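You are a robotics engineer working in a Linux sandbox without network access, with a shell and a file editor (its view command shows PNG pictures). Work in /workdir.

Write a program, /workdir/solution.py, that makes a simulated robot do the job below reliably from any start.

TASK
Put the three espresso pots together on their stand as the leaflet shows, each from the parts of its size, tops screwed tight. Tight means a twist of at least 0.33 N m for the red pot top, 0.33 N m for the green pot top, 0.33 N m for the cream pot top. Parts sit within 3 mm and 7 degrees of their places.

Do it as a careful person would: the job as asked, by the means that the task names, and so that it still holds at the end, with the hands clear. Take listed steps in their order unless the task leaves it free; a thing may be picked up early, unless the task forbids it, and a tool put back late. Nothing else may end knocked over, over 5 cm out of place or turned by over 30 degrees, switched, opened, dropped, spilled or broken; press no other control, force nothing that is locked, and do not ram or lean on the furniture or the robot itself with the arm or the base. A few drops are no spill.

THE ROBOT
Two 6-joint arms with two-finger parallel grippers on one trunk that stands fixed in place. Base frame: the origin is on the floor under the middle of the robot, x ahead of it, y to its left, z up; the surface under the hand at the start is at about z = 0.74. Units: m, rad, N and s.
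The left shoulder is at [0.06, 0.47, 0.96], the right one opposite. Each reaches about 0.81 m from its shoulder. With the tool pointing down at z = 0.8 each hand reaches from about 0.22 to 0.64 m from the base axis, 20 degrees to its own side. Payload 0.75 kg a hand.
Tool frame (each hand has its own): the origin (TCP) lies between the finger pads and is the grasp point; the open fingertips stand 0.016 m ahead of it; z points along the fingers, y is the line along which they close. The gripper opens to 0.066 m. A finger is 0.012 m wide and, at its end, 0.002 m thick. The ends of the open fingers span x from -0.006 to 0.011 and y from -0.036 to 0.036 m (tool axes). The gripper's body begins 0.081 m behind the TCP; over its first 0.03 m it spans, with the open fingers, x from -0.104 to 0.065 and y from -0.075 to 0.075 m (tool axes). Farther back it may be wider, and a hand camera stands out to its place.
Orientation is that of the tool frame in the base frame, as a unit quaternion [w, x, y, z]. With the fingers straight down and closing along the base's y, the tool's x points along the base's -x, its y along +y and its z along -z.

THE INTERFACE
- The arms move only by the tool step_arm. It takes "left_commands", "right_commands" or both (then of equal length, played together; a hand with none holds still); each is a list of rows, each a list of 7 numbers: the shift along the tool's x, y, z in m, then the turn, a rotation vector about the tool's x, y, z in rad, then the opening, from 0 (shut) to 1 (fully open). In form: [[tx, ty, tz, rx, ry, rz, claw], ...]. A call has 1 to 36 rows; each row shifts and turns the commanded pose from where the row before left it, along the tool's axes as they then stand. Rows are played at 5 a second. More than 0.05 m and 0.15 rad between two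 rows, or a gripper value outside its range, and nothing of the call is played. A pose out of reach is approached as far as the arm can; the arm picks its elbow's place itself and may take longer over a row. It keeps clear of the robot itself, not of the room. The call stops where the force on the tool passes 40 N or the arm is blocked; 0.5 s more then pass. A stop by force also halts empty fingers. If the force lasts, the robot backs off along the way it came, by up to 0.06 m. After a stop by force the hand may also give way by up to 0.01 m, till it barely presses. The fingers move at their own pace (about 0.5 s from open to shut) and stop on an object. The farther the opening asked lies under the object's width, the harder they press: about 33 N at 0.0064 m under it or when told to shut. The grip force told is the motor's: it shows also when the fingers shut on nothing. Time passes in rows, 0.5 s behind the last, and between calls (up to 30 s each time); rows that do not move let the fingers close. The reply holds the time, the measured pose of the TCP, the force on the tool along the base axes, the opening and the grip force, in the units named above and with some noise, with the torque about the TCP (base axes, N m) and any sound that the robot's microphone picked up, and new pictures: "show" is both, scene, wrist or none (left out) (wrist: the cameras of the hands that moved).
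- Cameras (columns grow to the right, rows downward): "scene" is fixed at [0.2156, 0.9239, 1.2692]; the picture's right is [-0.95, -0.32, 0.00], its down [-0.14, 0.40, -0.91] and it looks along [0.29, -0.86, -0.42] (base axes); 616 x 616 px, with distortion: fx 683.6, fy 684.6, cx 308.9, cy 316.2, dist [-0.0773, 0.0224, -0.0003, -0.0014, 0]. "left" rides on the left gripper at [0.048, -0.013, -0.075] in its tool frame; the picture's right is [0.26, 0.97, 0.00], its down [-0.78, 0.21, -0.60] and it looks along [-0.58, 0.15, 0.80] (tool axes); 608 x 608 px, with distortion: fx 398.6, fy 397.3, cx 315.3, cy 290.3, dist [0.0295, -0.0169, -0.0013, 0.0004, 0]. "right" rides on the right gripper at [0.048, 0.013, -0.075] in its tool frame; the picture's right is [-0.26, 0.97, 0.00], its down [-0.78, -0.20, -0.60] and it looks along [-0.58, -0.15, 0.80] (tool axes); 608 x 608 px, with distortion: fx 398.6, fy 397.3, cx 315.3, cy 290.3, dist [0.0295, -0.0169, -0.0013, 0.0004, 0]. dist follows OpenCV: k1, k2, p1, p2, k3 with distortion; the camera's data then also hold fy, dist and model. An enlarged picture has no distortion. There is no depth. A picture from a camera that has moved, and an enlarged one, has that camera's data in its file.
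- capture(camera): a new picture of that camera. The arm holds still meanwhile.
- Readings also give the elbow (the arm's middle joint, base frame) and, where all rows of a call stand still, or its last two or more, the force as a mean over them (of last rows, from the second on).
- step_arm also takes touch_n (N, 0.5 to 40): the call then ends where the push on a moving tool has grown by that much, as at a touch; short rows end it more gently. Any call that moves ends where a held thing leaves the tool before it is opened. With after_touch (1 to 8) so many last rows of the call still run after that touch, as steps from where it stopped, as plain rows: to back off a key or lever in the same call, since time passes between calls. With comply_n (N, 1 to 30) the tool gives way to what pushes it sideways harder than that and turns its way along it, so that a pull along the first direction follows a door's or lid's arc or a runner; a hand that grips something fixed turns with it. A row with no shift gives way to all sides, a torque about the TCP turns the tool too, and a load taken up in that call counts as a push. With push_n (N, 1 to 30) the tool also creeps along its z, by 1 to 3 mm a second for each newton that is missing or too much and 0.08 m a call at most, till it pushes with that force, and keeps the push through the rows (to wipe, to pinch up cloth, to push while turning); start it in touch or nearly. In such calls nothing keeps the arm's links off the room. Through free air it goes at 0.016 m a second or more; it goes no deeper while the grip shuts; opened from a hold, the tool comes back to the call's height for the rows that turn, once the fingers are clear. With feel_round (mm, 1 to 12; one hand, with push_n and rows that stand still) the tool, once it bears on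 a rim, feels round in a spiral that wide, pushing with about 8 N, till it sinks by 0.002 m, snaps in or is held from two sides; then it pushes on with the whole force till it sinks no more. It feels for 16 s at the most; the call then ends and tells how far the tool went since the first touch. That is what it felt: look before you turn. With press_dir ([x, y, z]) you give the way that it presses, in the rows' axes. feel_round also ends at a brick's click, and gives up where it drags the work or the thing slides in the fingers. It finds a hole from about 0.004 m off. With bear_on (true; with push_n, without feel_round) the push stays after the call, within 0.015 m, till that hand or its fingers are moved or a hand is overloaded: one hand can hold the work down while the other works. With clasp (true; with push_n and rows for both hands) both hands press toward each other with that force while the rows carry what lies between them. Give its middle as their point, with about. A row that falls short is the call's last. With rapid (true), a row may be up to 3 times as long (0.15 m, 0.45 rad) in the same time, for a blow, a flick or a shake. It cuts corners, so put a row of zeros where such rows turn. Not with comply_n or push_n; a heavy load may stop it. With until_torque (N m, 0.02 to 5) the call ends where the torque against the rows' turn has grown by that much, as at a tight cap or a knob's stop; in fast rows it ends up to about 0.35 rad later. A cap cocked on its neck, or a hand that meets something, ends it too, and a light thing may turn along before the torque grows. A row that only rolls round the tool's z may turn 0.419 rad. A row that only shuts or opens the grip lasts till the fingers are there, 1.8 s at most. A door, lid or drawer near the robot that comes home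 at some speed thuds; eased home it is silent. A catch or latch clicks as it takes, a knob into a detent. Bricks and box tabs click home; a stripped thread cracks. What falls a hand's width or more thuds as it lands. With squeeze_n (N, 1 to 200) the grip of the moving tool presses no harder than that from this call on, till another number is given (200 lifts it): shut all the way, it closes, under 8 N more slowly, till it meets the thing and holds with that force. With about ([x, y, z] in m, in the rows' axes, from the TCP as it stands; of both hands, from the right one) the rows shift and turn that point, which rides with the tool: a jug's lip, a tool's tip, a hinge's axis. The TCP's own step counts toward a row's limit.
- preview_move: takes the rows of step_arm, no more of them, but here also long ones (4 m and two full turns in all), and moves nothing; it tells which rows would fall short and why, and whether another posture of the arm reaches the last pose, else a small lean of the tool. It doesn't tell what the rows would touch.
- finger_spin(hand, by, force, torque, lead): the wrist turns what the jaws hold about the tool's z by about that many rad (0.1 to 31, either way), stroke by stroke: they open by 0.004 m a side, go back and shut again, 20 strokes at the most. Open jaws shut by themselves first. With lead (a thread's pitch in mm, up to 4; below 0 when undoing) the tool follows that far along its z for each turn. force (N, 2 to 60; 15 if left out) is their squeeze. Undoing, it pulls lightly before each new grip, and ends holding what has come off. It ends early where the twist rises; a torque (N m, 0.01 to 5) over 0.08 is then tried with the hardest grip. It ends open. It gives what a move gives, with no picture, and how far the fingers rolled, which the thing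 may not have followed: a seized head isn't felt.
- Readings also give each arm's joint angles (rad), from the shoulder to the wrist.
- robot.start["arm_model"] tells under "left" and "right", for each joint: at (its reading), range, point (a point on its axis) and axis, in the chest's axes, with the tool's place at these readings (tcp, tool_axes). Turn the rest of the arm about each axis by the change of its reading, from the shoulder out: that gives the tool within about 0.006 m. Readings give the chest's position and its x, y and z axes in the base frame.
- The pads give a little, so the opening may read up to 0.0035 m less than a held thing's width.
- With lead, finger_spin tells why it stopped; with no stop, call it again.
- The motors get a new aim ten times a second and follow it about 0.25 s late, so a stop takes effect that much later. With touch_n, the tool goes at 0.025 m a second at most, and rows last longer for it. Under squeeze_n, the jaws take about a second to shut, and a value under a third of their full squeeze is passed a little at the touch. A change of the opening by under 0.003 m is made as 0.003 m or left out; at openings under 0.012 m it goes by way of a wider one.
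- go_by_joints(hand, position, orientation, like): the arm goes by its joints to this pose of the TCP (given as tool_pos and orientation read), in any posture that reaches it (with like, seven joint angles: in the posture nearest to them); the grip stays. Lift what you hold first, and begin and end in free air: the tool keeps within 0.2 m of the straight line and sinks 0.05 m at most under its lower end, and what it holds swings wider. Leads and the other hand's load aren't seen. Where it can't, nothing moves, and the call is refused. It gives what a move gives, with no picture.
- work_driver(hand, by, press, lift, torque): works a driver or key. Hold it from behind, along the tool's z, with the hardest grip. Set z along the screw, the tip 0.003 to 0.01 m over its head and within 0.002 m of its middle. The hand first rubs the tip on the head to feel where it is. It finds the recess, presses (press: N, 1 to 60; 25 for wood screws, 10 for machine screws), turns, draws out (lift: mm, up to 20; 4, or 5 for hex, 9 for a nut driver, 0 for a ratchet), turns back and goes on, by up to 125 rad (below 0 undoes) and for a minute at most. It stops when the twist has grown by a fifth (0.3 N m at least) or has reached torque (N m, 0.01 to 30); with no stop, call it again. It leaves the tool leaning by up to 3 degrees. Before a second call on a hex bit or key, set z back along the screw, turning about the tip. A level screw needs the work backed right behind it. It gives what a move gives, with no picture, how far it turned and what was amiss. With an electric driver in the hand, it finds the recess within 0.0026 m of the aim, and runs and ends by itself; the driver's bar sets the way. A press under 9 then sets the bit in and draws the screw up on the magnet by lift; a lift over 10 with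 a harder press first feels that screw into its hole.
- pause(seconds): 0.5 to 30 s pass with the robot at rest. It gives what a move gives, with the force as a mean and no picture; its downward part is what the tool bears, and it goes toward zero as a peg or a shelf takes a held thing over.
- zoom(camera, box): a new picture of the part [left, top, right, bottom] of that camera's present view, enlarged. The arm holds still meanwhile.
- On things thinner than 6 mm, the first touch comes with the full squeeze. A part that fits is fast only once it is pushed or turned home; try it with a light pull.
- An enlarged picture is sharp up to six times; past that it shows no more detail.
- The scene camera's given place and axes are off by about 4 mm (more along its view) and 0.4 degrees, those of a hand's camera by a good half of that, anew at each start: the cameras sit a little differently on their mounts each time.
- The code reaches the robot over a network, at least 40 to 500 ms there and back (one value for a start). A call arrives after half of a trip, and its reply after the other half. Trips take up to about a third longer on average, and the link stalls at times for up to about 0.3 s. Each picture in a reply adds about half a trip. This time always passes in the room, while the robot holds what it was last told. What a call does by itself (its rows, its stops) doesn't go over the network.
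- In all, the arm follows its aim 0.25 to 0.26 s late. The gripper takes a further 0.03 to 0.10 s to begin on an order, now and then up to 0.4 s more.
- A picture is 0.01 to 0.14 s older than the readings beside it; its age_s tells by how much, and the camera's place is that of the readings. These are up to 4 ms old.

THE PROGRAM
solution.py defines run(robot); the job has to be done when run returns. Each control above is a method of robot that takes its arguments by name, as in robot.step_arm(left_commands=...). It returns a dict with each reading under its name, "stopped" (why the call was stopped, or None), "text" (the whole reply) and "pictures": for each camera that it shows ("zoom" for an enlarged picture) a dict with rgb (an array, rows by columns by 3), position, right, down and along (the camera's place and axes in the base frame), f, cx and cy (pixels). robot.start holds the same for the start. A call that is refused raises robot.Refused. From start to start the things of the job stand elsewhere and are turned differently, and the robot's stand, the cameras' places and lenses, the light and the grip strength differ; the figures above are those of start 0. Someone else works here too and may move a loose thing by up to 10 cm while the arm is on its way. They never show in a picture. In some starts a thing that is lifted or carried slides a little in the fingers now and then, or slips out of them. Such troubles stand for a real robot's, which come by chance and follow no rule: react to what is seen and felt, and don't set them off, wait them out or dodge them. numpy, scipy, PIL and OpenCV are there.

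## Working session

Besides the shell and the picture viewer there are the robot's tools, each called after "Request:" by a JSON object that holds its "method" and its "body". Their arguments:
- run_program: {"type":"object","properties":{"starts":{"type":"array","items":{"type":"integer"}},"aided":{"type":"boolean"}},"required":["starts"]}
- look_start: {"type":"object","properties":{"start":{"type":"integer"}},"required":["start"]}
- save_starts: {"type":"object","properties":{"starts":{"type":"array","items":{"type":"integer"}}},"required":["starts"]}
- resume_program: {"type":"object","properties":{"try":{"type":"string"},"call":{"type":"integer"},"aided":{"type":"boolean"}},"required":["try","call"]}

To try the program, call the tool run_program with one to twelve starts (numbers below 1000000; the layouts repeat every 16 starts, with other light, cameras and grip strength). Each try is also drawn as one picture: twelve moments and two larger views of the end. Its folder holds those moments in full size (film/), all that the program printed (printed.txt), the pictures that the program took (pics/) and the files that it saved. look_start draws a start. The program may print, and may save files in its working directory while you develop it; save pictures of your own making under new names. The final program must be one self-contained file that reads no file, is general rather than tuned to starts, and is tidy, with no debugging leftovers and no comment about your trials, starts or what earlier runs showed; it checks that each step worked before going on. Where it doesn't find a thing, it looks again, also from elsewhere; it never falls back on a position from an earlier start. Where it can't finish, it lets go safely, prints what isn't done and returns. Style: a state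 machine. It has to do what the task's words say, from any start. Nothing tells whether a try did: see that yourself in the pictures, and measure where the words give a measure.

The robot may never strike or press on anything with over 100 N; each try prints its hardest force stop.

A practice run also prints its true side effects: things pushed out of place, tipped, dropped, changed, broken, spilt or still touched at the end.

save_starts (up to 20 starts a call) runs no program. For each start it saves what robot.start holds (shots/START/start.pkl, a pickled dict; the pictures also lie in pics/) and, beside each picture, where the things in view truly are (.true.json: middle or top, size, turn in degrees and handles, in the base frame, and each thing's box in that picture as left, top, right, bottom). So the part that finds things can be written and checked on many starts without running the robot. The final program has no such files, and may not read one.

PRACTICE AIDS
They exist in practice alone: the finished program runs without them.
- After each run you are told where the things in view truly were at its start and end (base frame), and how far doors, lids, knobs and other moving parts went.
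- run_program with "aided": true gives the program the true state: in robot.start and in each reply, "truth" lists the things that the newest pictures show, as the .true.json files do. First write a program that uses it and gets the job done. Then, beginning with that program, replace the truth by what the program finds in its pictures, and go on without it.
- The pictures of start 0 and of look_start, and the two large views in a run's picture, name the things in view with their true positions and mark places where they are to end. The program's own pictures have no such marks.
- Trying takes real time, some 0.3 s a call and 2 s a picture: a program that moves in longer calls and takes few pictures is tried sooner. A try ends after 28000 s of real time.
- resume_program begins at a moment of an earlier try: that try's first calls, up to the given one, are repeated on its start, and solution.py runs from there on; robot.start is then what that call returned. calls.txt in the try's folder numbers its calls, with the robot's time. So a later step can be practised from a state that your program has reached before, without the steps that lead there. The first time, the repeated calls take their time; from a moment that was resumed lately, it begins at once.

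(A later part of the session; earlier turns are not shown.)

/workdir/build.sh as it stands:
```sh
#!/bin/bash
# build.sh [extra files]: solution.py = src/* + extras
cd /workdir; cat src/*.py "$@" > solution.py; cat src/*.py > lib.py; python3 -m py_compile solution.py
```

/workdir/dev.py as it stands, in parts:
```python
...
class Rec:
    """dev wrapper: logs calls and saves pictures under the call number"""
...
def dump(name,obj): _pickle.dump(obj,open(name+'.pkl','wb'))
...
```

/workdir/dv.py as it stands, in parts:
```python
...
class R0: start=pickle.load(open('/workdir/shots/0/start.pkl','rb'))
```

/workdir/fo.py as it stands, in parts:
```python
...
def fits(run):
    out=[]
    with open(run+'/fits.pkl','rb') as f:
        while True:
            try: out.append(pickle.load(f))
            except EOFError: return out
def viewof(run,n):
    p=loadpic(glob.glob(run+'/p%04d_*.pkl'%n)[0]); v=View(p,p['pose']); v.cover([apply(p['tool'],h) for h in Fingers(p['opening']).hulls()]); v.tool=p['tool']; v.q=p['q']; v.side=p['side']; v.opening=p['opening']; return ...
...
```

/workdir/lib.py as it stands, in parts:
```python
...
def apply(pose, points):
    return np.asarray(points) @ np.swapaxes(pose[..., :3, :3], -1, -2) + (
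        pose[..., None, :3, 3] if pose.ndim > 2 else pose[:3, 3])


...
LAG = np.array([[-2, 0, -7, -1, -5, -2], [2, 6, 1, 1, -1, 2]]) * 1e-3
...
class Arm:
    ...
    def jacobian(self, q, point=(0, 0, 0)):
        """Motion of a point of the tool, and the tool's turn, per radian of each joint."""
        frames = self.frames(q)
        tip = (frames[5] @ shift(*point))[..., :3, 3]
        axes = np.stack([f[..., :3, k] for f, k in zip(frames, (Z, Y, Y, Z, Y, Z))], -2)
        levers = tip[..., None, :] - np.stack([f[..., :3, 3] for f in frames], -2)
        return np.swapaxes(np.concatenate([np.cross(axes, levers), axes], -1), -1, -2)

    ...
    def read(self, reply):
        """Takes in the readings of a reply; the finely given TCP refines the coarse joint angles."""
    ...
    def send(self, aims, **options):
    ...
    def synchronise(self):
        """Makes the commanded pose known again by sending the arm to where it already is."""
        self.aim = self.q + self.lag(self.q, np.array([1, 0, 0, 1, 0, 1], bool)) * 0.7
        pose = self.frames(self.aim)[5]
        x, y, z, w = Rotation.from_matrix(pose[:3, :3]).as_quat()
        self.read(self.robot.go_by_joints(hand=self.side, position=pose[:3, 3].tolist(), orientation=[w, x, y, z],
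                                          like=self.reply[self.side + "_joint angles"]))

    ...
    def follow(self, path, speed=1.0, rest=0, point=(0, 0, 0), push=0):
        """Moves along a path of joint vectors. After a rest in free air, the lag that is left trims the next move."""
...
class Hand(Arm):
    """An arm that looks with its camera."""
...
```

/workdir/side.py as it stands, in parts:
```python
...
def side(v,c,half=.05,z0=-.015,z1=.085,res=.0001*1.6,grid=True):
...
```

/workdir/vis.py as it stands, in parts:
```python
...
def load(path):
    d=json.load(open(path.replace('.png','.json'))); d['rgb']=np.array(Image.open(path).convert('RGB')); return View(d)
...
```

View /workdir/v/a.png

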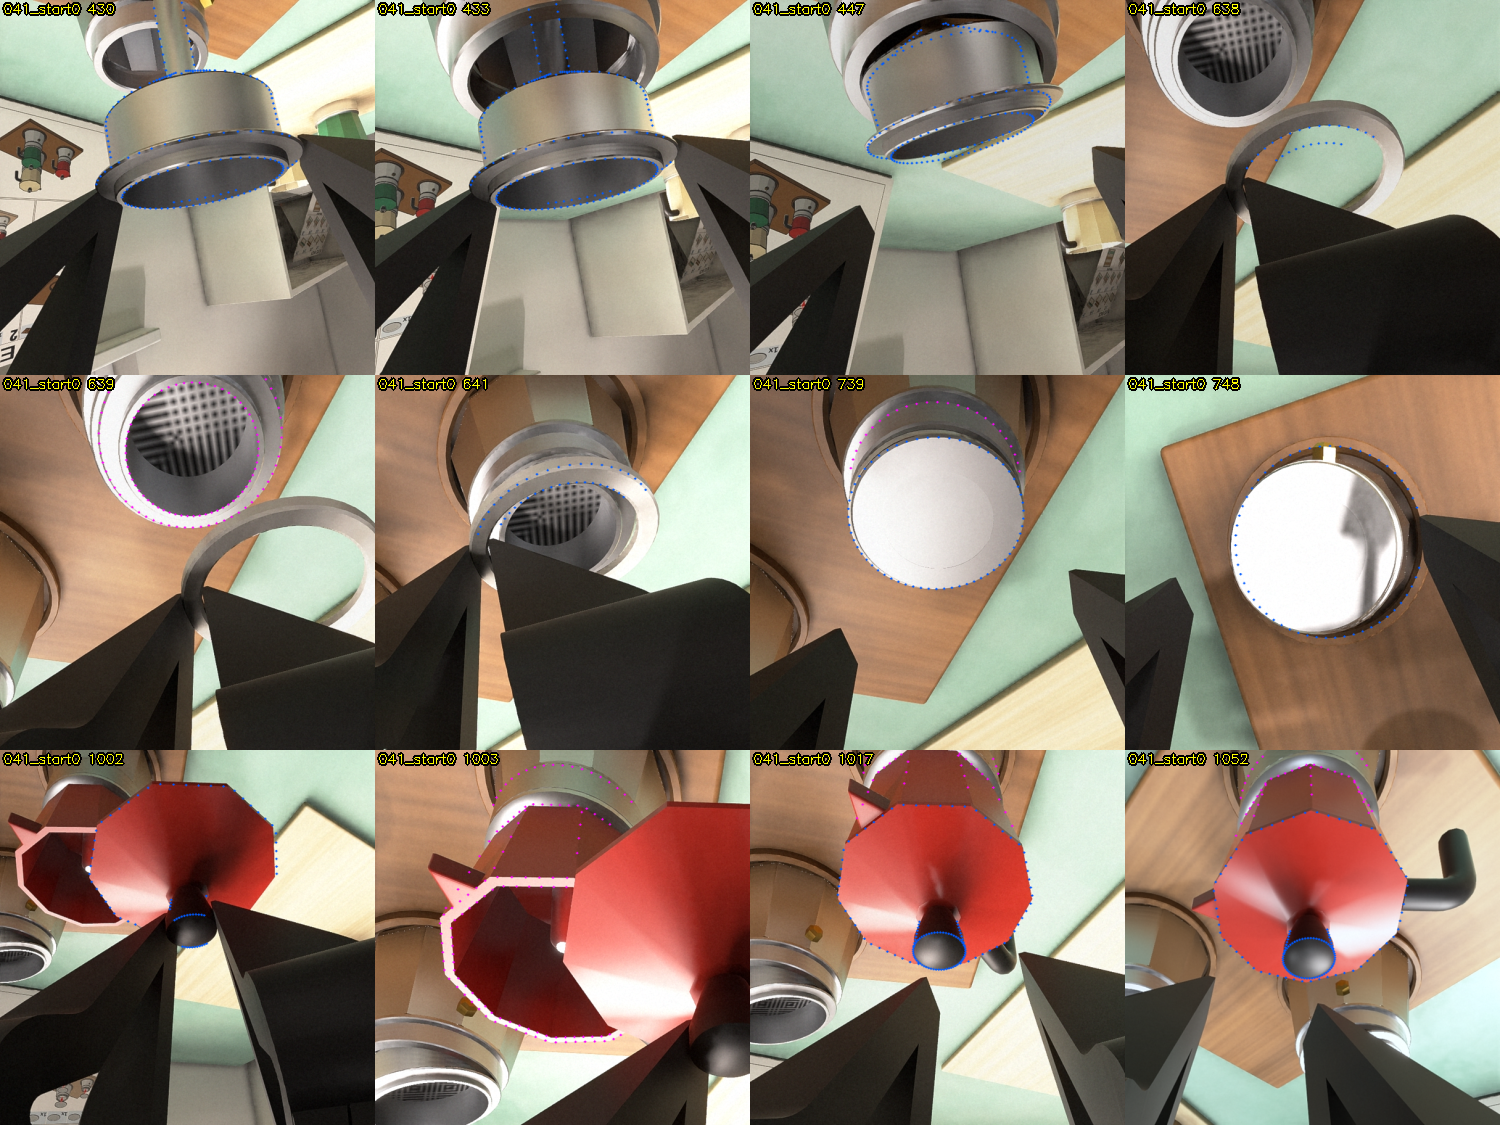

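```bash
cd /workdir; python3 - <<'E'
from fo import *
run='runs/041_start0'; F=fits(run)
lag={}
for l in open(run+'/lag.jsonl'):
    d=json.loads(l); lag[d[0]]=d
L={json.loads(l)['n']:json.loads(l) for l in open(run+'/log.jsonl')}
SZ={'small':0,'medium':1,'large':2,'red':0,'green':1,'cream':2}
H={'boiler':Boiler,'basket':Basket,'gasket':Gasket,'disc':Disc,'top':Top,'lid':Lid}
for (m,kind,nm,before,pose,sup,loc) in F:
    if nm=='ring' or kind=='held_fit' or sup<.5: continue
    k=SZ[nm.split()[0]]; K=nm.split()[1]
    if K=='top': continue
    T=[t for t in L[m].get('truth',[]) if t['name'].split()[-1]==K and SZ.get(t['name'].split()[0])==k]
    if not T: continue
    v=viewof(run,m); d=lag[max(n for n in lag if n<m)]
    c=apply(pose,[0,0,H[K](k).shape.height/2]); e=c-T[0]['centre']
    if 600<m<840 or m<230: print(m,v.side[0],kind[:4],nm,np.round(e*1e3,1),''.join('+' if r else '-' for r in d[7]),np.round(v.q,2))
E
```

```text
79 l exam small boiler [11.1 -1.6  1.3] --+--+ [-0.52  0.52  1.6   0.02  0.81 -0.02]
103 l exam small boiler [10.9 -0.7  0.4] --+++- [-0.98  0.68  1.24  0.03  1.03  0.04]
105 l exam medium boiler [13.1 -2.7  0.6] ++---+ [-0.26  0.95  1.13 -1.41  0.22  1.58]
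133 r exam medium boiler [10.8 -1.7 -0. ] ++-+-+ [0.72 0.6  1.39 0.07 1.15 0.09]
192 r exam small basket [10.8 -2.9  1.4] ++---+ [ 0.24  0.82  1.24 -0.36  0.49  0.57]
203 r seat small boiler [10.8 -0.7  1.5] +++-++ [ 1.22  0.69  1.28 -0.72  0.91  1.36]
218 r exam small basket [11.7 -0.8  0.4] ---++- [ 1.1   0.67  1.49 -0.91  0.73  1.55]
220 r exam medium basket [ 8.8 -3.1  1.8] -+-+-- [ 0.09  0.67  1.49 -0.19  0.35  0.3 ]
629 r exam small gasket [ 9.1 -0.9 -1. ] ++-+-- [ 0.16  0.39  2.02  0.4   0.5  -0.75]
639 r seat small basket [11.5 -1.3  0.5] ++--++ [0.92 0.77 1.11 0.03 0.97 0.02]
655 r exam small gasket [11.5 -1.3 -0.5] ++--++ [0.96 0.83 0.93 0.   1.25 0.02]
655 r seat small basket [11.6 -1.4  0.3] ++--++ [0.96 0.83 0.93 0.   1.25 0.02]
668 r exam small gasket [10.  -1.2 -0.3] +--++- [ 1.07  0.83  1.04 -0.41  1.17 -1.85]
668 r seat small basket [ 9.9 -0.8 -0.1] +--++- [ 1.07  0.83  1.04 -0.41  1.17 -1.85]
683 r exam small gasket [10.5 -1.1  0.3] ----++ [0.79 0.82 1.08 0.47 1.15 1.91]
683 r seat small basket [10.4 -1.6 -0.3] ----++ [0.79 0.82 1.08 0.47 1.15 1.91]
696 r exam small gasket [10.6 -1.   0.3] +---++ [ 0.85  0.75  1.2   0.34  0.97 -0.84]
696 r seat small basket [10.7 -1.2  0.1] +---++ [ 0.85  0.75  1.2   0.34  0.97 -0.84]
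704 r exam small gasket [11.1 -1.7  0.3] +++--+ [ 1.1   0.78  1.16 -0.37  1.13 -1.83]
704 r seat small basket [11.3 -1.9 -0. ] +++--+ [ 1.1   0.78  1.16 -0.37  1.13 -1.83]
706 r exam small disc [11.2 -0.7 -2.7] -+++-+ [-0.08  0.21  2.35  0.7   0.55 -1.57]
708 r exam small disc [11.1 -3.8 -2.6] +++--+ [ 0.26  0.2   2.36 -0.65  0.5   1.52]
710 r exam small disc [11.2 -0.8 -2.8] -+-++- [-0.09  0.21  2.34  0.7   0.55 -1.58]
712 r exam small disc [11.2 -3.8 -2.9] +++--+ [ 0.26  0.2   2.36 -0.65  0.5   1.52]
722 r seat small basket [11.6 -1.6  0.1] ++--++ [0.96 0.77 1.12 0.01 0.97 0.06]
739 r exam small disc [10.7 -1.9  1.8] ---++- [ 0.93  0.7   1.23  0.03  0.92 -0.01]
748 r exam small disc [14.8  0.7 12.2] ----++ [0.8  0.79 1.12 0.43 1.12 1.95]
751 l exam small disc [9.3 0.8 1.3] -+---+ [-0.92  0.67  1.26 -0.06  0.97  0.13]
771 l seat small basket [11.3 -1.5  0. ] ++++-- [-0.96  0.77  1.08  0.    1.05  0.05]
789 l exam small disc [11.9 -2.3 -2.3] +--++- [-0.93  0.68  1.25 -0.02  0.97  0.1 ]
797 l exam small disc [11.  -1.3 -0.1] +--++- [-0.83  0.79  1.1  -0.29  1.15 -1.91]
806 l exam small disc [15.2 -1.4  7.2] ++-+++ [-0.73  0.94  0.74 -0.3   1.48 -1.58]
809 r exam small disc [11.5 -0.1 -0.8] ++-+-+ [0.85 0.72 1.19 0.25 0.99 0.16]
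812 l exam small disc [11.7 -1.6 -1.5] -+---+ [-0.92  0.7   1.26 -0.01  0.93  0.07]
826 l seat small basket [11.8 -0.6  0. ] -+-++- [-0.96  0.76  1.12  0.01  1.    0.04]
837 l exam small disc [11.9 -2.1 -1.4] ---++- [-0.94  0.69  1.26  0.02  0.95  0.16]
```

```bash
cd /workdir; awk '($1>=94&&$1<=99)||($1>=147&&$1<=152)||($1>=174&&$1<=185)||($1>=434&&$1<=443)||($1>=725&&$1<=735)||($1>=852&&$1<=862)||($1>=1038&&$1<=1048)' runs/041_start0/inch.txt | tr -d ','
```

```text
94 want [2.1 -0.9 -5.0] got [1.8 -0.9 -4.5] dq [0.0 9.9 0.0 7.2 -15.1 0.0] [0.7 -2.6 4.0]
95 want [0.2 0.0 -3.0] got [2.1 1.2 -2.6] dq [0.0 5.6 0.0 0.0 -4.9 10.3] [2.7 -2.3 4.0]
96 want [-1.9 -1.2 -3.0] got [-2.9 0.3 -5.6] dq [0.0 5.5 0.0 -11.4 -3.7 -10.9] [-4.9 6.6 2.2]
97 want [1.1 -1.5 -3.0] got [0.4 -1.5 0.2] dq [0.0 6.1 0.0 0.0 -12.0 0.0] [-10.9 15.5 6.3]
98 want [0.7 0.1 -3.0] got [1.7 -1.9 -0.1] dq [0.0 5.7 0.0 0.0 -5.9 35.9] [-6.2 8.0 10.4]
99 want [-1.0 2.0 -3.0] got [0.5 -0.2 0.0] dq [0.0 5.0 0.0 0.0 8.5 15.1] [-7.0 10.5 11.7]
147 want [1.0 0.3 -0.4] got [0.6 0.1 -0.5] dq [0.0 0.0 0.0 0.0 -3.8 -33.4] [0.0 1.0 2.9]
148 want [0.4 0.3 -3.0] got [0.5 0.0 -2.0] dq [0.0 5.7 0.0 0.0 -6.1 0.0] [-3.0 -1.5 2.5]
149 want [-0.1 0.2 -3.0] got [1.6 1.0 -2.3] dq [0.0 5.8 0.0 0.0 -4.5 26.4] [-0.7 -0.3 3.3]
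150 want [-1.7 -0.8 -3.0] got [-1.0 -1.2 -2.6] dq [0.0 7.5 0.0 2.2 0.0 -17.8] [-11.8 -9.9 3.3]
151 want [-0.7 0.3 -3.0] got [0.2 0.2 -0.1] dq [0.0 5.9 0.0 3.2 -3.2 -13.2] [-0.8 0.1 7.7]
152 want [-1.0 0.1 -3.0] got [-1.0 0.6 -1.3] dq [0.0 4.6 0.0 2.8 0.0 9.9] [-5.6 -4.7 6.7]
174 want [1.7 -0.8 -0.2] got [0.2 -0.1 0.1] dq [0.0 0.0 0.0 0.0 -7.6 4.0] [-9.5 9.4 2.4]
175 want [1.5 -0.7 -0.4] got [2.6 -1.4 1.6] dq [0.0 0.0 0.0 0.0 -6.8 3.5] [-8.5 8.1 1.7]
176 want [-1.0 0.7 -2.0] got [-0.1 0.2 -1.5] dq [0.0 4.5 0.0 0.0 0.0 -10.5] [-8.9 8.8 3.3]
177 want [-1.0 0.5 -0.4] got [-0.3 0.1 -0.4] dq [0.0 0.0 0.0 0.0 8.7 0.0] [-10.8 10.4 1.2]
178 want [-0.7 0.3 -0.1] got [-0.6 -0.3 -0.4] dq [0.0 0.0 0.0 0.0 3.3 0.0] [-9.5 8.9 1.1]
179 want [-0.0 0.6 0.3] got [0.3 1.7 -0.6] dq [0.0 0.0 0.0 13.0 0.0 -24.5] [-7.3 6.8 1.8]
180 want [-0.4 -1.1 0.9] got [-0.5 -0.0 -1.5] dq [0.0 0.0 0.0 -20.7 0.0 39.0] [-8.6 7.4 1.4]
181 want [0.1 -1.1 2.4] got [-0.2 -2.8 1.2] dq [0.0 0.0 0.0 -6.1 -8.0 0.0] [0.2 -1.2 2.2]
182 want [0.4 1.7 -3.0] got [0.9 1.8 -2.3] dq [0.0 4.1 0.0 12.2 0.0 0.0] [-11.0 10.0 3.6]
183 want [-0.5 -0.1 -3.0] got [-0.0 1.0 -2.4] dq [0.0 3.5 0.0 -5.1 0.0 0.0] [-8.8 8.7 1.8]
184 want [-0.5 -1.0 -3.0] got [-0.6 -0.8 -2.4] dq [0.0 6.0 0.0 -10.2 -7.1 0.0] [-7.4 7.6 3.8]
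185 want [0.1 -0.3 -2.7] got [0.5 -0.9 -0.2] dq [0.0 5.2 0.0 0.0 -6.7 -13.4] [-10.1 9.2 5.5]
434 want [-0.7 -0.9 -4.4] got [-0.7 -0.5 -3.6] dq [0.0 7.0 0.0 0.0 0.0 -6.5] [0.7 -0.3 4.1]
435 want [0.1 -0.4 -3.0] got [-0.7 -0.5 -3.3] dq [0.0 5.0 0.0 4.6 0.0 -20.7] [-3.8 -2.6 2.5]
436 want [0.8 0.1 -3.0] got [0.6 -1.1 -3.9] dq [0.0 5.8 0.0 13.5 0.0 -45.9] [-2.0 -2.2 2.7]
437 want [0.2 1.2 -3.0] got [-0.6 1.6 -1.4] dq [0.0 7.4 0.0 18.5 -7.9 0.0] [-2.7 -3.6 5.1]
438 want [0.7 -0.4 -3.0] got [2.0 -0.1 -1.8] dq [0.0 5.6 0.0 3.8 -7.0 0.0] [0.2 -0.2 5.8]
439 want [-1.3 -0.3 -3.0] got [-0.6 0.2 -1.4] dq [0.0 4.8 0.0 0.0 0.0 17.7] [-3.5 -2.7 5.1]
440 want [-0.7 -0.5 -3.0] got [-1.3 0.5 -2.6] dq [0.0 4.6 0.0 0.0 0.0 0.0] [-5.1 -2.8 7.7]
441 want [0.6 -1.0 -3.0] got [0.4 0.0 -1.6] dq [0.0 4.3 0.0 0.0 0.0 -30.6] [-9.9 -5.5 6.9]
442 want [0.2 -1.0 -3.0] got [1.0 0.0 -1.7] dq [0.0 4.8 0.0 0.0 0.0 -19.2] [-4.2 -1.8 7.1]
443 want [-0.8 -1.1 -3.0] got [-0.4 -0.2 -0.3] dq [0.0 3.6 0.0 -9.8 0.0 17.7] [-2.8 -2.3 9.6]
725 want [-0.9 -0.6 -2.9] got [-0.1 -0.1 -0.3] dq [0.0 6.1 0.0 2.3 0.0 0.0] [0.3 0.8 4.6]
726 want [-0.8 -0.5 -2.6] got [-1.3 0.0 -3.8] dq [0.0 5.3 0.0 2.0 0.0 0.0] [-2.5 -1.9 2.9]
727 want [0.4 -0.5 1.1] got [0.2 -0.6 -1.1] dq [0.0 0.0 0.0 -6.1 0.0 0.0] [-1.8 -2.5 3.8]
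728 want [0.2 0.1 2.2] got [-0.2 -0.3 -0.4] dq [0.0 0.0 0.0 0.0 0.0 -4.2] [-1.2 -2.6 3.1]
729 want [0.4 0.4 2.6] got [1.1 -0.6 -0.3] dq [0.0 0.0 0.0 0.0 -2.7 -2.7] [2.5 1.8 4.4]
730 want [-0.7 1.0 2.9] got [-1.1 1.4 -0.1] dq [0.0 0.0 0.0 9.0 -2.1 0.0] [-0.9 0.9 4.4]
731 want [0.4 -0.4 2.9] got [-0.2 0.1 -0.3] dq [0.0 0.0 0.0 -5.3 0.0 8.4] [-3.5 -5.5 3.2]
732 want [0.6 -0.5 3.2] got [1.6 -1.3 -0.1] dq [0.0 0.0 0.0 -4.7 0.0 0.0] [1.7 1.7 3.4]
733 want [-1.0 0.7 -3.0] got [0.1 0.8 0.0] dq [0.0 5.6 0.0 9.6 -4.1 0.0] [-3.5 -6.1 5.3]
734 want [-1.1 -0.1 -3.0] got [0.0 -0.0 -0.1] dq [0.0 5.1 0.0 5.6 0.0 -16.9] [-2.9 -6.1 6.2]
735 want [-1.2 -0.0 -3.0] got [-0.1 0.6 -0.3] dq [0.0 5.0 0.0 5.6 0.0 -7.8] [-5.0 -7.9 7.7]
852 want [-0.8 -0.1 0.5] got [-0.5 0.6 -0.9] dq [0.0 0.0 0.0 -4.3 0.0 19.6] [4.0 -4.7 3.8]
853 want [-0.3 -0.7 1.3] got [-1.9 0.3 -3.1] dq [0.0 0.0 0.0 -3.4 0.0 -18.9] [4.3 -7.2 2.4]
854 want [1.6 -1.0 4.5] got [0.8 -0.5 0.0] dq [0.0 0.0 0.0 0.0 -4.5 -32.4] [-4.3 4.4 -0.9]
855 want [0.8 -0.5 4.4] got [0.3 -0.2 0.0] dq [0.0 0.0 0.0 0.0 -3.6 0.0] [-7.1 9.6 -1.6]
856 want [0.5 -0.3 4.4] got [0.3 -0.1 0.1] dq [0.0 0.0 0.0 0.0 0.0 -17.2] [-1.5 1.4 -0.1]
857 want [0.2 -0.2 4.3] got [0.2 -0.0 -0.1] dq [0.0 0.0 0.0 0.0 0.0 -2.5] [1.2 -0.3 0.4]
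858 want [0.0 -0.2 4.3] got [-0.1 -0.0 -0.0] dq [0.0 0.0 0.0 0.0 0.0 8.2] [0.4 -0.5 0.7]
859 want [0.1 -0.2 4.3] got [0.2 -0.3 -0.1] dq [0.0 0.0 0.0 0.0 0.0 1.9] [2.1 -2.6 1.7]
860 want [-0.1 0.1 -3.0] got [0.6 -0.3 -0.9] dq [0.0 4.6 0.0 0.0 0.0 -21.2] [4.8 -6.7 2.0]
861 want [-0.7 0.4 -3.0] got [-0.2 0.3 -0.2] dq [0.0 4.5 0.0 0.0 0.0 17.9] [-1.1 0.6 1.7]
862 want [-0.4 0.1 -3.0] got [-0.6 -0.0 -0.2] dq [0.0 5.5 0.0 0.0 -4.7 39.0] [0.2 -0.4 3.4]
1038 want [1.3 1.3 -2.1] got [1.1 0.7 -0.7] dq [0.0 3.9 0.0 12.1 0.0 -17.0] [-1.6 1.2 4.8]
1039 want [0.3 0.7 -1.3] got [1.0 0.6 -1.3] dq [0.0 2.9 0.0 2.9 0.0 0.0] [0.7 -2.6 4.9]
1040 want [-0.8 0.0 -0.1] got [-0.2 0.0 -1.2] dq [0.0 1.5 0.0 -5.2 0.0 0.0] [1.6 -1.4 5.3]
1041 want [-0.6 0.0 1.1] got [-0.0 -0.2 -0.3] dq [0.0 0.0 0.0 -3.1 0.0 16.7] [1.9 -3.0 7.6]
1042 want [-0.5 0.2 1.4] got [0.3 -0.7 0.1] dq [0.0 0.0 0.0 0.0 0.0 -17.0] [5.1 -8.6 9.4]
1043 want [-0.8 0.9 1.3] got [-0.6 0.2 -0.1] dq [0.0 0.0 0.0 0.0 9.1 -8.9] [3.9 -6.6 5.5]
1044 want [-0.2 0.7 1.4] got [-1.7 1.3 -0.8] dq [0.0 0.0 0.0 0.0 2.8 16.9] [-0.2 1.4 3.2]
1045 want [1.5 -0.6 2.2] got [0.1 -0.1 -0.2] dq [0.0 0.0 0.0 6.3 -10.0 4.7] [0.7 -2.6 6.1]
1046 want [1.4 -0.5 -3.0] got [0.9 -0.7 -0.2] dq [0.0 6.3 0.0 4.6 -8.1 0.0] [1.3 -4.5 8.6]
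1047 want [0.5 0.2 -3.0] got [1.9 -0.5 -0.0] dq [0.0 5.7 0.0 2.9 -3.1 0.0] [3.2 -5.5 11.2]
1048 want [-1.5 0.7 -3.0] got [0.1 -0.1 -0.1] dq [0.0 4.7 0.0 -5.6 8.0 -15.2] [2.8 -5.1 12.8]
```

```bash
cd /workdir; cat > exp.py <<'E'
def run(robot):
    robot=Rec(robot); h=Hand(robot,'left'); h.synchronise(); rng=np.random.default_rng(1); out=[]
    o=Hand(robot,'right')
    for pi,q0 in enumerate([np.array([-.94,.55,1.25,0,.94,.08]),np.array([-.9,.7,1.0,.9,.46,-1.0])]):
        h.follow(np.linspace(h.q,q0-[0,.1,0,0,0,0],10)); h.follow(np.linspace(h.q,q0,10),rest=2)
        mid=(LAG[0]+LAG[1])/2; A=np.array([4,0,7,4,5,5])*1e-3
        for mode,(gain,seq) in enumerate([(0,[0]),(1,[1,-.85,.7,-.55,.4,-.25,.1,0]),(2,[1,-.85,.7,-.55,.4,-.25,.1,0]),(1.3,np.repeat([1,-.8,.6,-.4,.2,0],2)),(3,[1,-.8,.6,-.4,.2,0])]):
            for k in range(12):
                c=q0+mid+rng.uniform(-1,1,6)*np.array([3,0,3,8,8,8])*1e-3; c[1]=h.aim[1]; b=h.q.copy()
                h.send([c+gain*A*s for s in seq]); a=h.q.copy()
                if k%4==0: h.read(robot.pause(seconds=2))
                out.append((pi,mode,c,b,a,h.q.copy()))
    dump('dither',out)
E
./build.sh dev.py exp.py
```

```text
(no output)
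```

Request:
{"method": "run_program", "body": {"starts": [0]}}

```text
start 0: the program ran to its end; ended at 340 s after 155 calls; force stops 0; side effects: none; picture: runs/042_start0/film.png
truly, at the start (base frame, m): pot stand middle [0.471, -0.042, 0.749], turned -71.0 degrees; small pot boiler middle [0.518, 0.223, 0.773], turned -152.0 degrees; small coffee basket middle [0.712, -0.334, 0.763], turned -54.0 degrees; small gasket middle [0.459, -0.348, 0.757], turned -91.0 degrees; small filter disc middle [0.377, -0.434, 0.757], turned -91.0 degrees; red pot lid middle [0.564, -0.542, 0.756], turned -92.0 degrees; medium pot boiler middle [0.761, 0.249, 0.769], turned 99.0 degrees; medium coffee basket middle [0.712, -0.418, 0.767], turned 77.0 degrees; medium gasket middle [0.457, -0.436, 0.757], turned -91.0 degrees; medium filter disc middle [0.38, -0.258, 0.757], turned -91.0 degrees; green pot lid middle [0.414, -0.554, 0.756], turned 140.0 degrees; large pot boiler middle [0.358, 0.27, 0.781], turned -4.0 degrees; large coffee basket middle [0.755, -0.571, 0.771], turned 111.0 degrees; large gasket middle [0.46, -0.26, 0.757], turned -91.0 degrees; large filter disc middle [0.379, -0.346, 0.757], turned -91.0 degrees; cream pot lid middle [0.541, -0.349, 0.764], turned -91.0 degrees
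truly, at the end (base frame, m): pot stand middle [0.471, -0.042, 0.749], turned -71.0 degrees; small pot boiler middle [0.518, 0.223, 0.773], turned -152.0 degrees; small coffee basket middle [0.712, -0.334, 0.763], turned -54.0 degrees; small gasket middle [0.459, -0.348, 0.757], turned -91.0 degrees; small filter disc middle [0.377, -0.434, 0.757], turned -91.0 degrees; red pot lid middle [0.564, -0.542, 0.756], turned -92.0 degrees; medium pot boiler middle [0.761, 0.249, 0.769], turned 99.0 degrees; medium coffee basket middle [0.712, -0.418, 0.767], turned 77.0 degrees; medium gasket middle [0.457, -0.436, 0.757], turned -91.0 degrees; medium filter disc middle [0.38, -0.258, 0.757], turned -91.0 degrees; green pot lid middle [0.414, -0.554, 0.756], turned 140.0 degrees; large pot boiler middle [0.358, 0.27, 0.781], turned -4.0 degrees; large coffee basket middle [0.755, -0.571, 0.771], turned 111.0 degrees; large gasket middle [0.46, -0.26, 0.757], turned -91.0 degrees; large filter disc middle [0.379, -0.346, 0.757], turned -91.0 degrees; cream pot lid middle [0.541, -0.349, 0.764], turned -91.0 degrees
```

```bash
cd /workdir; cat > an.py <<'E'
from dv import *
np.set_printoptions(precision=1,suppress=True,linewidth=200)
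D=pickle.load(open(sorted(glob.glob('runs/*'))[-1]+'/dither.pkl','rb')); h=Hand(R0,'left')
for pi in range(2):
    for m in range(6):
        S=[d for d in D if d[0]==pi and d[1]==m]
        if not S: continue
        r=np.array([d[2]-d[4] for d in S])*1e3; cr=np.array([d[5]-d[4] for d in S[::4]])*1e3
        J=h.jacobian(S[0][2])[:3]; r2=r.copy(); r2[:,1]=np.array([-d[4][1] for d in S])*1e3
        print(pi,m,'mean',r.mean(0),'std',r2.std(0),'tcp std',np.round((r2@J.T).std(0),2).tolist(),'creep',np.abs(cr).max(0))
E
python3 an.py
```

```text
0 0 mean [-0.5 -7.5 -6.1  1.8 -4.8 -2.6] std [1.9 2.5 2.4 3.5 3.  3.1] tcp std [1.15, 0.64, 0.8] creep [0.5 1.4 1.7 1.9 0.5 0. ]
0 1 mean [ -0.2 -13.5  -8.1  -1.4  -2.   -0.1] std [1.3 1.4 5.  2.3 4.7 3. ] tcp std [0.73, 0.59, 1.83] creep [0.2 0.7 1.3 0.1 0.6 0. ]
0 2 mean [  0.5 -16.3 -12.4  -2.4   0.    0.9] std [1.2 0.5 2.8 1.4 3.6 2.1] tcp std [0.52, 0.38, 0.88] creep [0.6 0.4 1.4 0.4 0.2 0. ]
0 3 mean [ -0.4 -18.7  -8.2  -1.9  -1.1  -0.8] std [1.2 0.8 4.8 2.1 2.5 2.8] tcp std [0.64, 0.75, 1.74] creep [0.1 0.5 2.1 0.  1.8 0. ]
0 4 mean [  0.4 -20.5  -7.4  -3.3  -3.9   1.8] std [1.4 0.3 3.1 1.8 3.1 2.2] tcp std [0.52, 0.57, 1.01] creep [0.3 0.4 1.8 0.1 2.  2. ]
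1 0 mean [  0.8 -17.2  -1.    6.   -7.3  -4.4] std [ 2.   1.2  1.3 11.1  4.9 11.6] tcp std [0.77, 1.26, 1.1] creep [0.6 0.7 0.8 1.  0.5 0. ]
1 1 mean [ -0.2 -20.4 -12.1  -4.2  -2.8   6.4] std [1.  1.  3.7 7.9 1.7 7.7] tcp std [0.54, 0.54, 1.37] creep [0.4 0.7 1.2 0.1 1.  0. ]
1 2 mean [ -0.9 -22.5 -13.5  -2.3  -2.1   3.2] std [1.  0.6 4.1 7.9 2.3 7.5] tcp std [0.57, 0.52, 1.43] creep [0.6 0.3 1.6 1.9 1.5 0. ]
1 3 mean [ -2.  -22.9 -15.1   0.6  -0.5  -0.2] std [1.3 0.5 3.8 5.5 3.  5.1] tcp std [0.55, 0.72, 1.54] creep [0.1 0.9 2.8 0.2 0.5 0. ]
1 4 mean [ -3.3 -23.3 -16.   -1.8   1.4   4.1] std [1.7 0.2 4.8 5.1 3.7 5.1] tcp std [0.86, 0.73, 1.96] creep [0.5 0.2 2.6 1.  1.7 2. ]
```

```bash
cd /workdir; python3 - <<'E'
from dv import *
np.set_printoptions(precision=1,suppress=True,linewidth=200)
D=pickle.load(open('runs/042_start0/dither.pkl','rb')); q0=np.array([-.94,.55,1.25,0,.94,.08])
for m in (0,2):
    for d in D:
        if d[0]==0 and d[1]==m: print(m,(d[2]-q0)*1e3,(d[4]-q0)*1e3,(d[2]-d[4])*1e3)
L=[json.loads(l) for l in open('runs/042_start0/log.jsonl')]
for l in L[34:46]: print(l['call'],l['left_joint angles'],l['left_tool_pos'],l['left_orientation'],l['left_elbow'],l['time_s'])
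# all small steps of the long run
R=[json.loads(l) for l in open('runs/041_start0/lag.jsonl')]
q=np.array([r[4] for r in R]);print(len(q))
L=[json.loads(l) for l in open('runs/041_start0/log.jsonl')]
A=np.array([l['left_joint angles'] for l in L if 'left_joint angles' in l])
for j in (0,1,3,4,5,6):
    a=np.unique(A[:,j]); ps=np.linspace(.0012,.004,2000); s=np.abs(np.exp(2j*np.pi*a[None]/ps[:,None]).mean(1)); print(j,len(a),ps[s.argmax()].round(6),s.max().round(2))
E
```

```text
0 [ 0.1 -8.4 -5.1  7.2 -6.  -1.2] [-2.6 -6.7  5.9  4.8 -0.4 -3. ] [  2.6  -1.7 -11.    2.3  -5.6   1.8]
0 [ 2.  -8.4 -2.7 -7.6  1.1  0.6] [ 0.4 -3.5  5.1 -7.2  3.9  2. ] [ 1.6 -4.9 -7.8 -0.4 -2.8 -1.4]
0 [-1.  -8.4 -4.2 -0.7 -8.9 -1.6] [ 0.2 -2.5  5.1 -5.2 -0.8  4. ] [-1.2 -6.  -9.2  4.5 -8.1 -5.6]
0 [-1.8 -8.4 -1.5 -3.5 -3.2  7.7] [-0.4 -2.2  4.7 -2.8 -1.1  6. ] [-1.4 -6.2 -6.2 -0.7 -2.1  1.7]
0 [ 2.8 -8.4 -2.8 -3.6 -8.4  7.5] [-0.5 -2.   4.8 -1.8 -1.1  7. ] [ 3.2 -6.5 -7.6 -1.7 -7.3  0.5]
0 [ 0.1 -8.4 -2.3  4.4 -1.2  6.7] [-0.2 -0.9  3.3  2.2  1.5  7. ] [ 0.3 -7.6 -5.6  2.2 -2.7 -0.3]
0 [-2.8 -8.4 -3.2 -7.  -0.7  5.6] [-1.5 -0.   3.  -0.1  1.   7. ] [-1.3 -8.4 -6.2 -6.9 -1.8 -1.4]
0 [ 0.6 -8.4 -1.   0.2 -2.8  4. ] [ 2.1  0.1  3.2 -3.2  1.1 11. ] [-1.6 -8.6 -4.2  3.4 -4.  -7. ]
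0 [-2.1 -8.4 -1.9  4.6 -7.9  4.8] [ 0.8  0.2  4.  -0.1 -0.3  9. ] [-2.9 -8.6 -5.9  4.6 -7.7 -4.2]
0 [-1.9 -8.4 -0.9  5.8  3.  -0.4] [0.  1.9 1.8 0.3 4.6 7. ] [ -1.9 -10.3  -2.6   5.5  -1.6  -7.4]
0 [-1.4 -8.4 -2.1  3.5  2.4 -3.5] [ 0.3  2.   2.1 -0.2  4.8  2. ] [ -1.6 -10.4  -4.2   3.7  -2.5  -5.5]
0 [-1.7 -8.4 -1.2  7.4 -8.6 -0.3] [-0.1  2.3  2.   2.3  2.6  2. ] [ -1.6 -10.7  -3.1   5.2 -11.2  -2.3]
2 [ 0.  -8.4 -4.2  4.3 -2.6 -5.6] [-0.9  7.1  9.7  7.  -5.2 -3. ] [  0.9 -15.5 -14.   -2.7   2.7  -2.6]
2 [ 2.8 -8.4 -4.2  5.6 -9.   3.7] [ 0.9  7.3  3.3  9.  -5.9  0. ] [  1.8 -15.7  -7.5  -3.4  -3.1   3.7]
2 [-1.9 -8.4 -4.6  5.5 -4.8  7.6] [-3.2  7.3  6.4  8.7 -1.6  4. ] [  1.4 -15.8 -11.   -3.2  -3.1   3.6]
2 [ 0.8 -8.4 -2.9 -3.1 -4.7  7.1] [-0.6  7.4 14.5  2.1 -9.8  6. ] [  1.4 -15.9 -17.3  -5.2   5.1   1.1]
2 [-1.8 -8.4 -1.5 -2.2 -0.7 -1.9] [-3.3  7.5  8.4  1.6  2.1 -3. ] [  1.5 -15.9  -9.8  -3.9  -2.8   1.1]
2 [-0.7 -8.4 -5.9 -0.1  4.5 -3.4] [-1.9  8.1  4.9  2.   6.2 -5. ] [  1.1 -16.5 -10.8  -2.1  -1.7   1.6]
2 [  1.5  -8.4  -4.7   6.5 -10.7  -3.1] [ 2.   8.4  4.7  6.7 -5.  -3. ] [ -0.5 -16.8  -9.5  -0.2  -5.8  -0.1]
2 [ 3.  -8.4 -0.9  1.7  1.9  2.1] [ 4.4  8.3 15.4  2.8 -5.4 -1. ] [ -1.4 -16.7 -16.3  -1.1   7.3   3.1]
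2 [-0.8 -8.4 -5.8 -0.9 -5.1 -0.4] [-1.7  8.3  8.5  3.1 -4.4 -1. ] [  0.8 -16.8 -14.3  -3.9  -0.7   0.6]
2 [-2.2 -8.4 -2.6 -1.8  1.7  1.7] [-2.9  7.7 11.3 -0.3  0.9  0. ] [  0.7 -16.1 -13.9  -1.5   0.7   1.7]
2 [ 2.2 -8.4 -2.4 -3.4  1.5 -4. ] [ 2.2  8.5 10.1 -2.2  1.3 -1. ] [ -0.  -16.9 -12.5  -1.2   0.2  -3. ]
2 [-2.5 -8.4 -2.8  4.4 -2.5  1.8] [-0.3  8.4  8.8  5.2 -4.2  2. ] [ -2.2 -16.9 -11.6  -0.8   1.6  -0.2]
pause [0.941, 0.557, 0.0, 1.26, -0.007, 0.935, -0.077] [0.4004, 0.005, 0.9254] [0.178, 0.478, 0.856, -0.078] [0.1831, 0.301, 1.183] 64.2
step_arm [0.939, 0.557, 0.0, 1.253, -0.009, 0.934, -0.08] [0.4025, 0.0044, 0.9277] [0.181, 0.479, 0.855, -0.079] [0.1841, 0.3012, 1.183] 66.6
step_arm [0.942, 0.557, 0.0, 1.257, -0.009, 0.939, -0.084] [0.3996, 0.0041, 0.9262] [0.178, 0.483, 0.854, -0.077] [0.1831, 0.3012, 1.1831] 68.9
step_arm [0.941, 0.557, 0.0, 1.264, -0.002, 0.93, -0.086] [0.3996, 0.005, 0.9238] [0.176, 0.481, 0.855, -0.079] [0.1831, 0.3012, 1.1831] 71.1
step_arm [0.942, 0.557, 0.0, 1.258, -0.002, 0.942, -0.077] [0.3979, 0.0045, 0.9251] [0.174, 0.479, 0.857, -0.08] [0.1831, 0.3012, 1.1831] 73.4
pause [0.944, 0.557, 0.0, 1.258, -0.002, 0.942, -0.077] [0.3978, 0.0043, 0.9252] [0.174, 0.479, 0.857, -0.08] [0.1831, 0.3012, 1.1831] 76.1
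step_arm [0.942, 0.559, 0.0, 1.255, -0.002, 0.946, -0.075] [0.3987, 0.005, 0.9258] [0.173, 0.478, 0.858, -0.079] [0.1831, 0.3012, 1.1831] 78.4
step_arm [0.937, 0.559, 0.0, 1.255, -0.007, 0.935, -0.077] [0.4023, 0.005, 0.9265] [0.179, 0.477, 0.857, -0.079] [0.184, 0.301, 1.1831] 80.7
step_arm [0.935, 0.559, 0.0, 1.265, -0.003, 0.934, -0.079] [0.4013, 0.0077, 0.9227] [0.174, 0.477, 0.858, -0.077] [0.184, 0.301, 1.1831] 83.0
step_arm [0.942, 0.559, 0.0, 1.258, -0.003, 0.935, -0.079] [0.3995, 0.0044, 0.9251] [0.177, 0.479, 0.856, -0.079] [0.183, 0.301, 1.1829] 85.2
pause [0.942, 0.559, 0.0, 1.257, -0.003, 0.935, -0.079] [0.3997, 0.004, 0.9259] [0.178, 0.48, 0.855, -0.08] [0.183, 0.301, 1.1829] 87.9
step_arm [0.942, 0.559, 0.0, 1.262, 0.0, 0.941, -0.08] [0.3975, 0.0049, 0.9241] [0.173, 0.48, 0.856, -0.079] [0.1829, 0.3002, 1.183] 90.2
853
0 170 0.002342 0.54
1 234 0.002342 0.53
3 233 0.002342 0.55
4 199 0.002342 0.52
5 264 0.002342 0.53
6 307 0.002342 0.54
```

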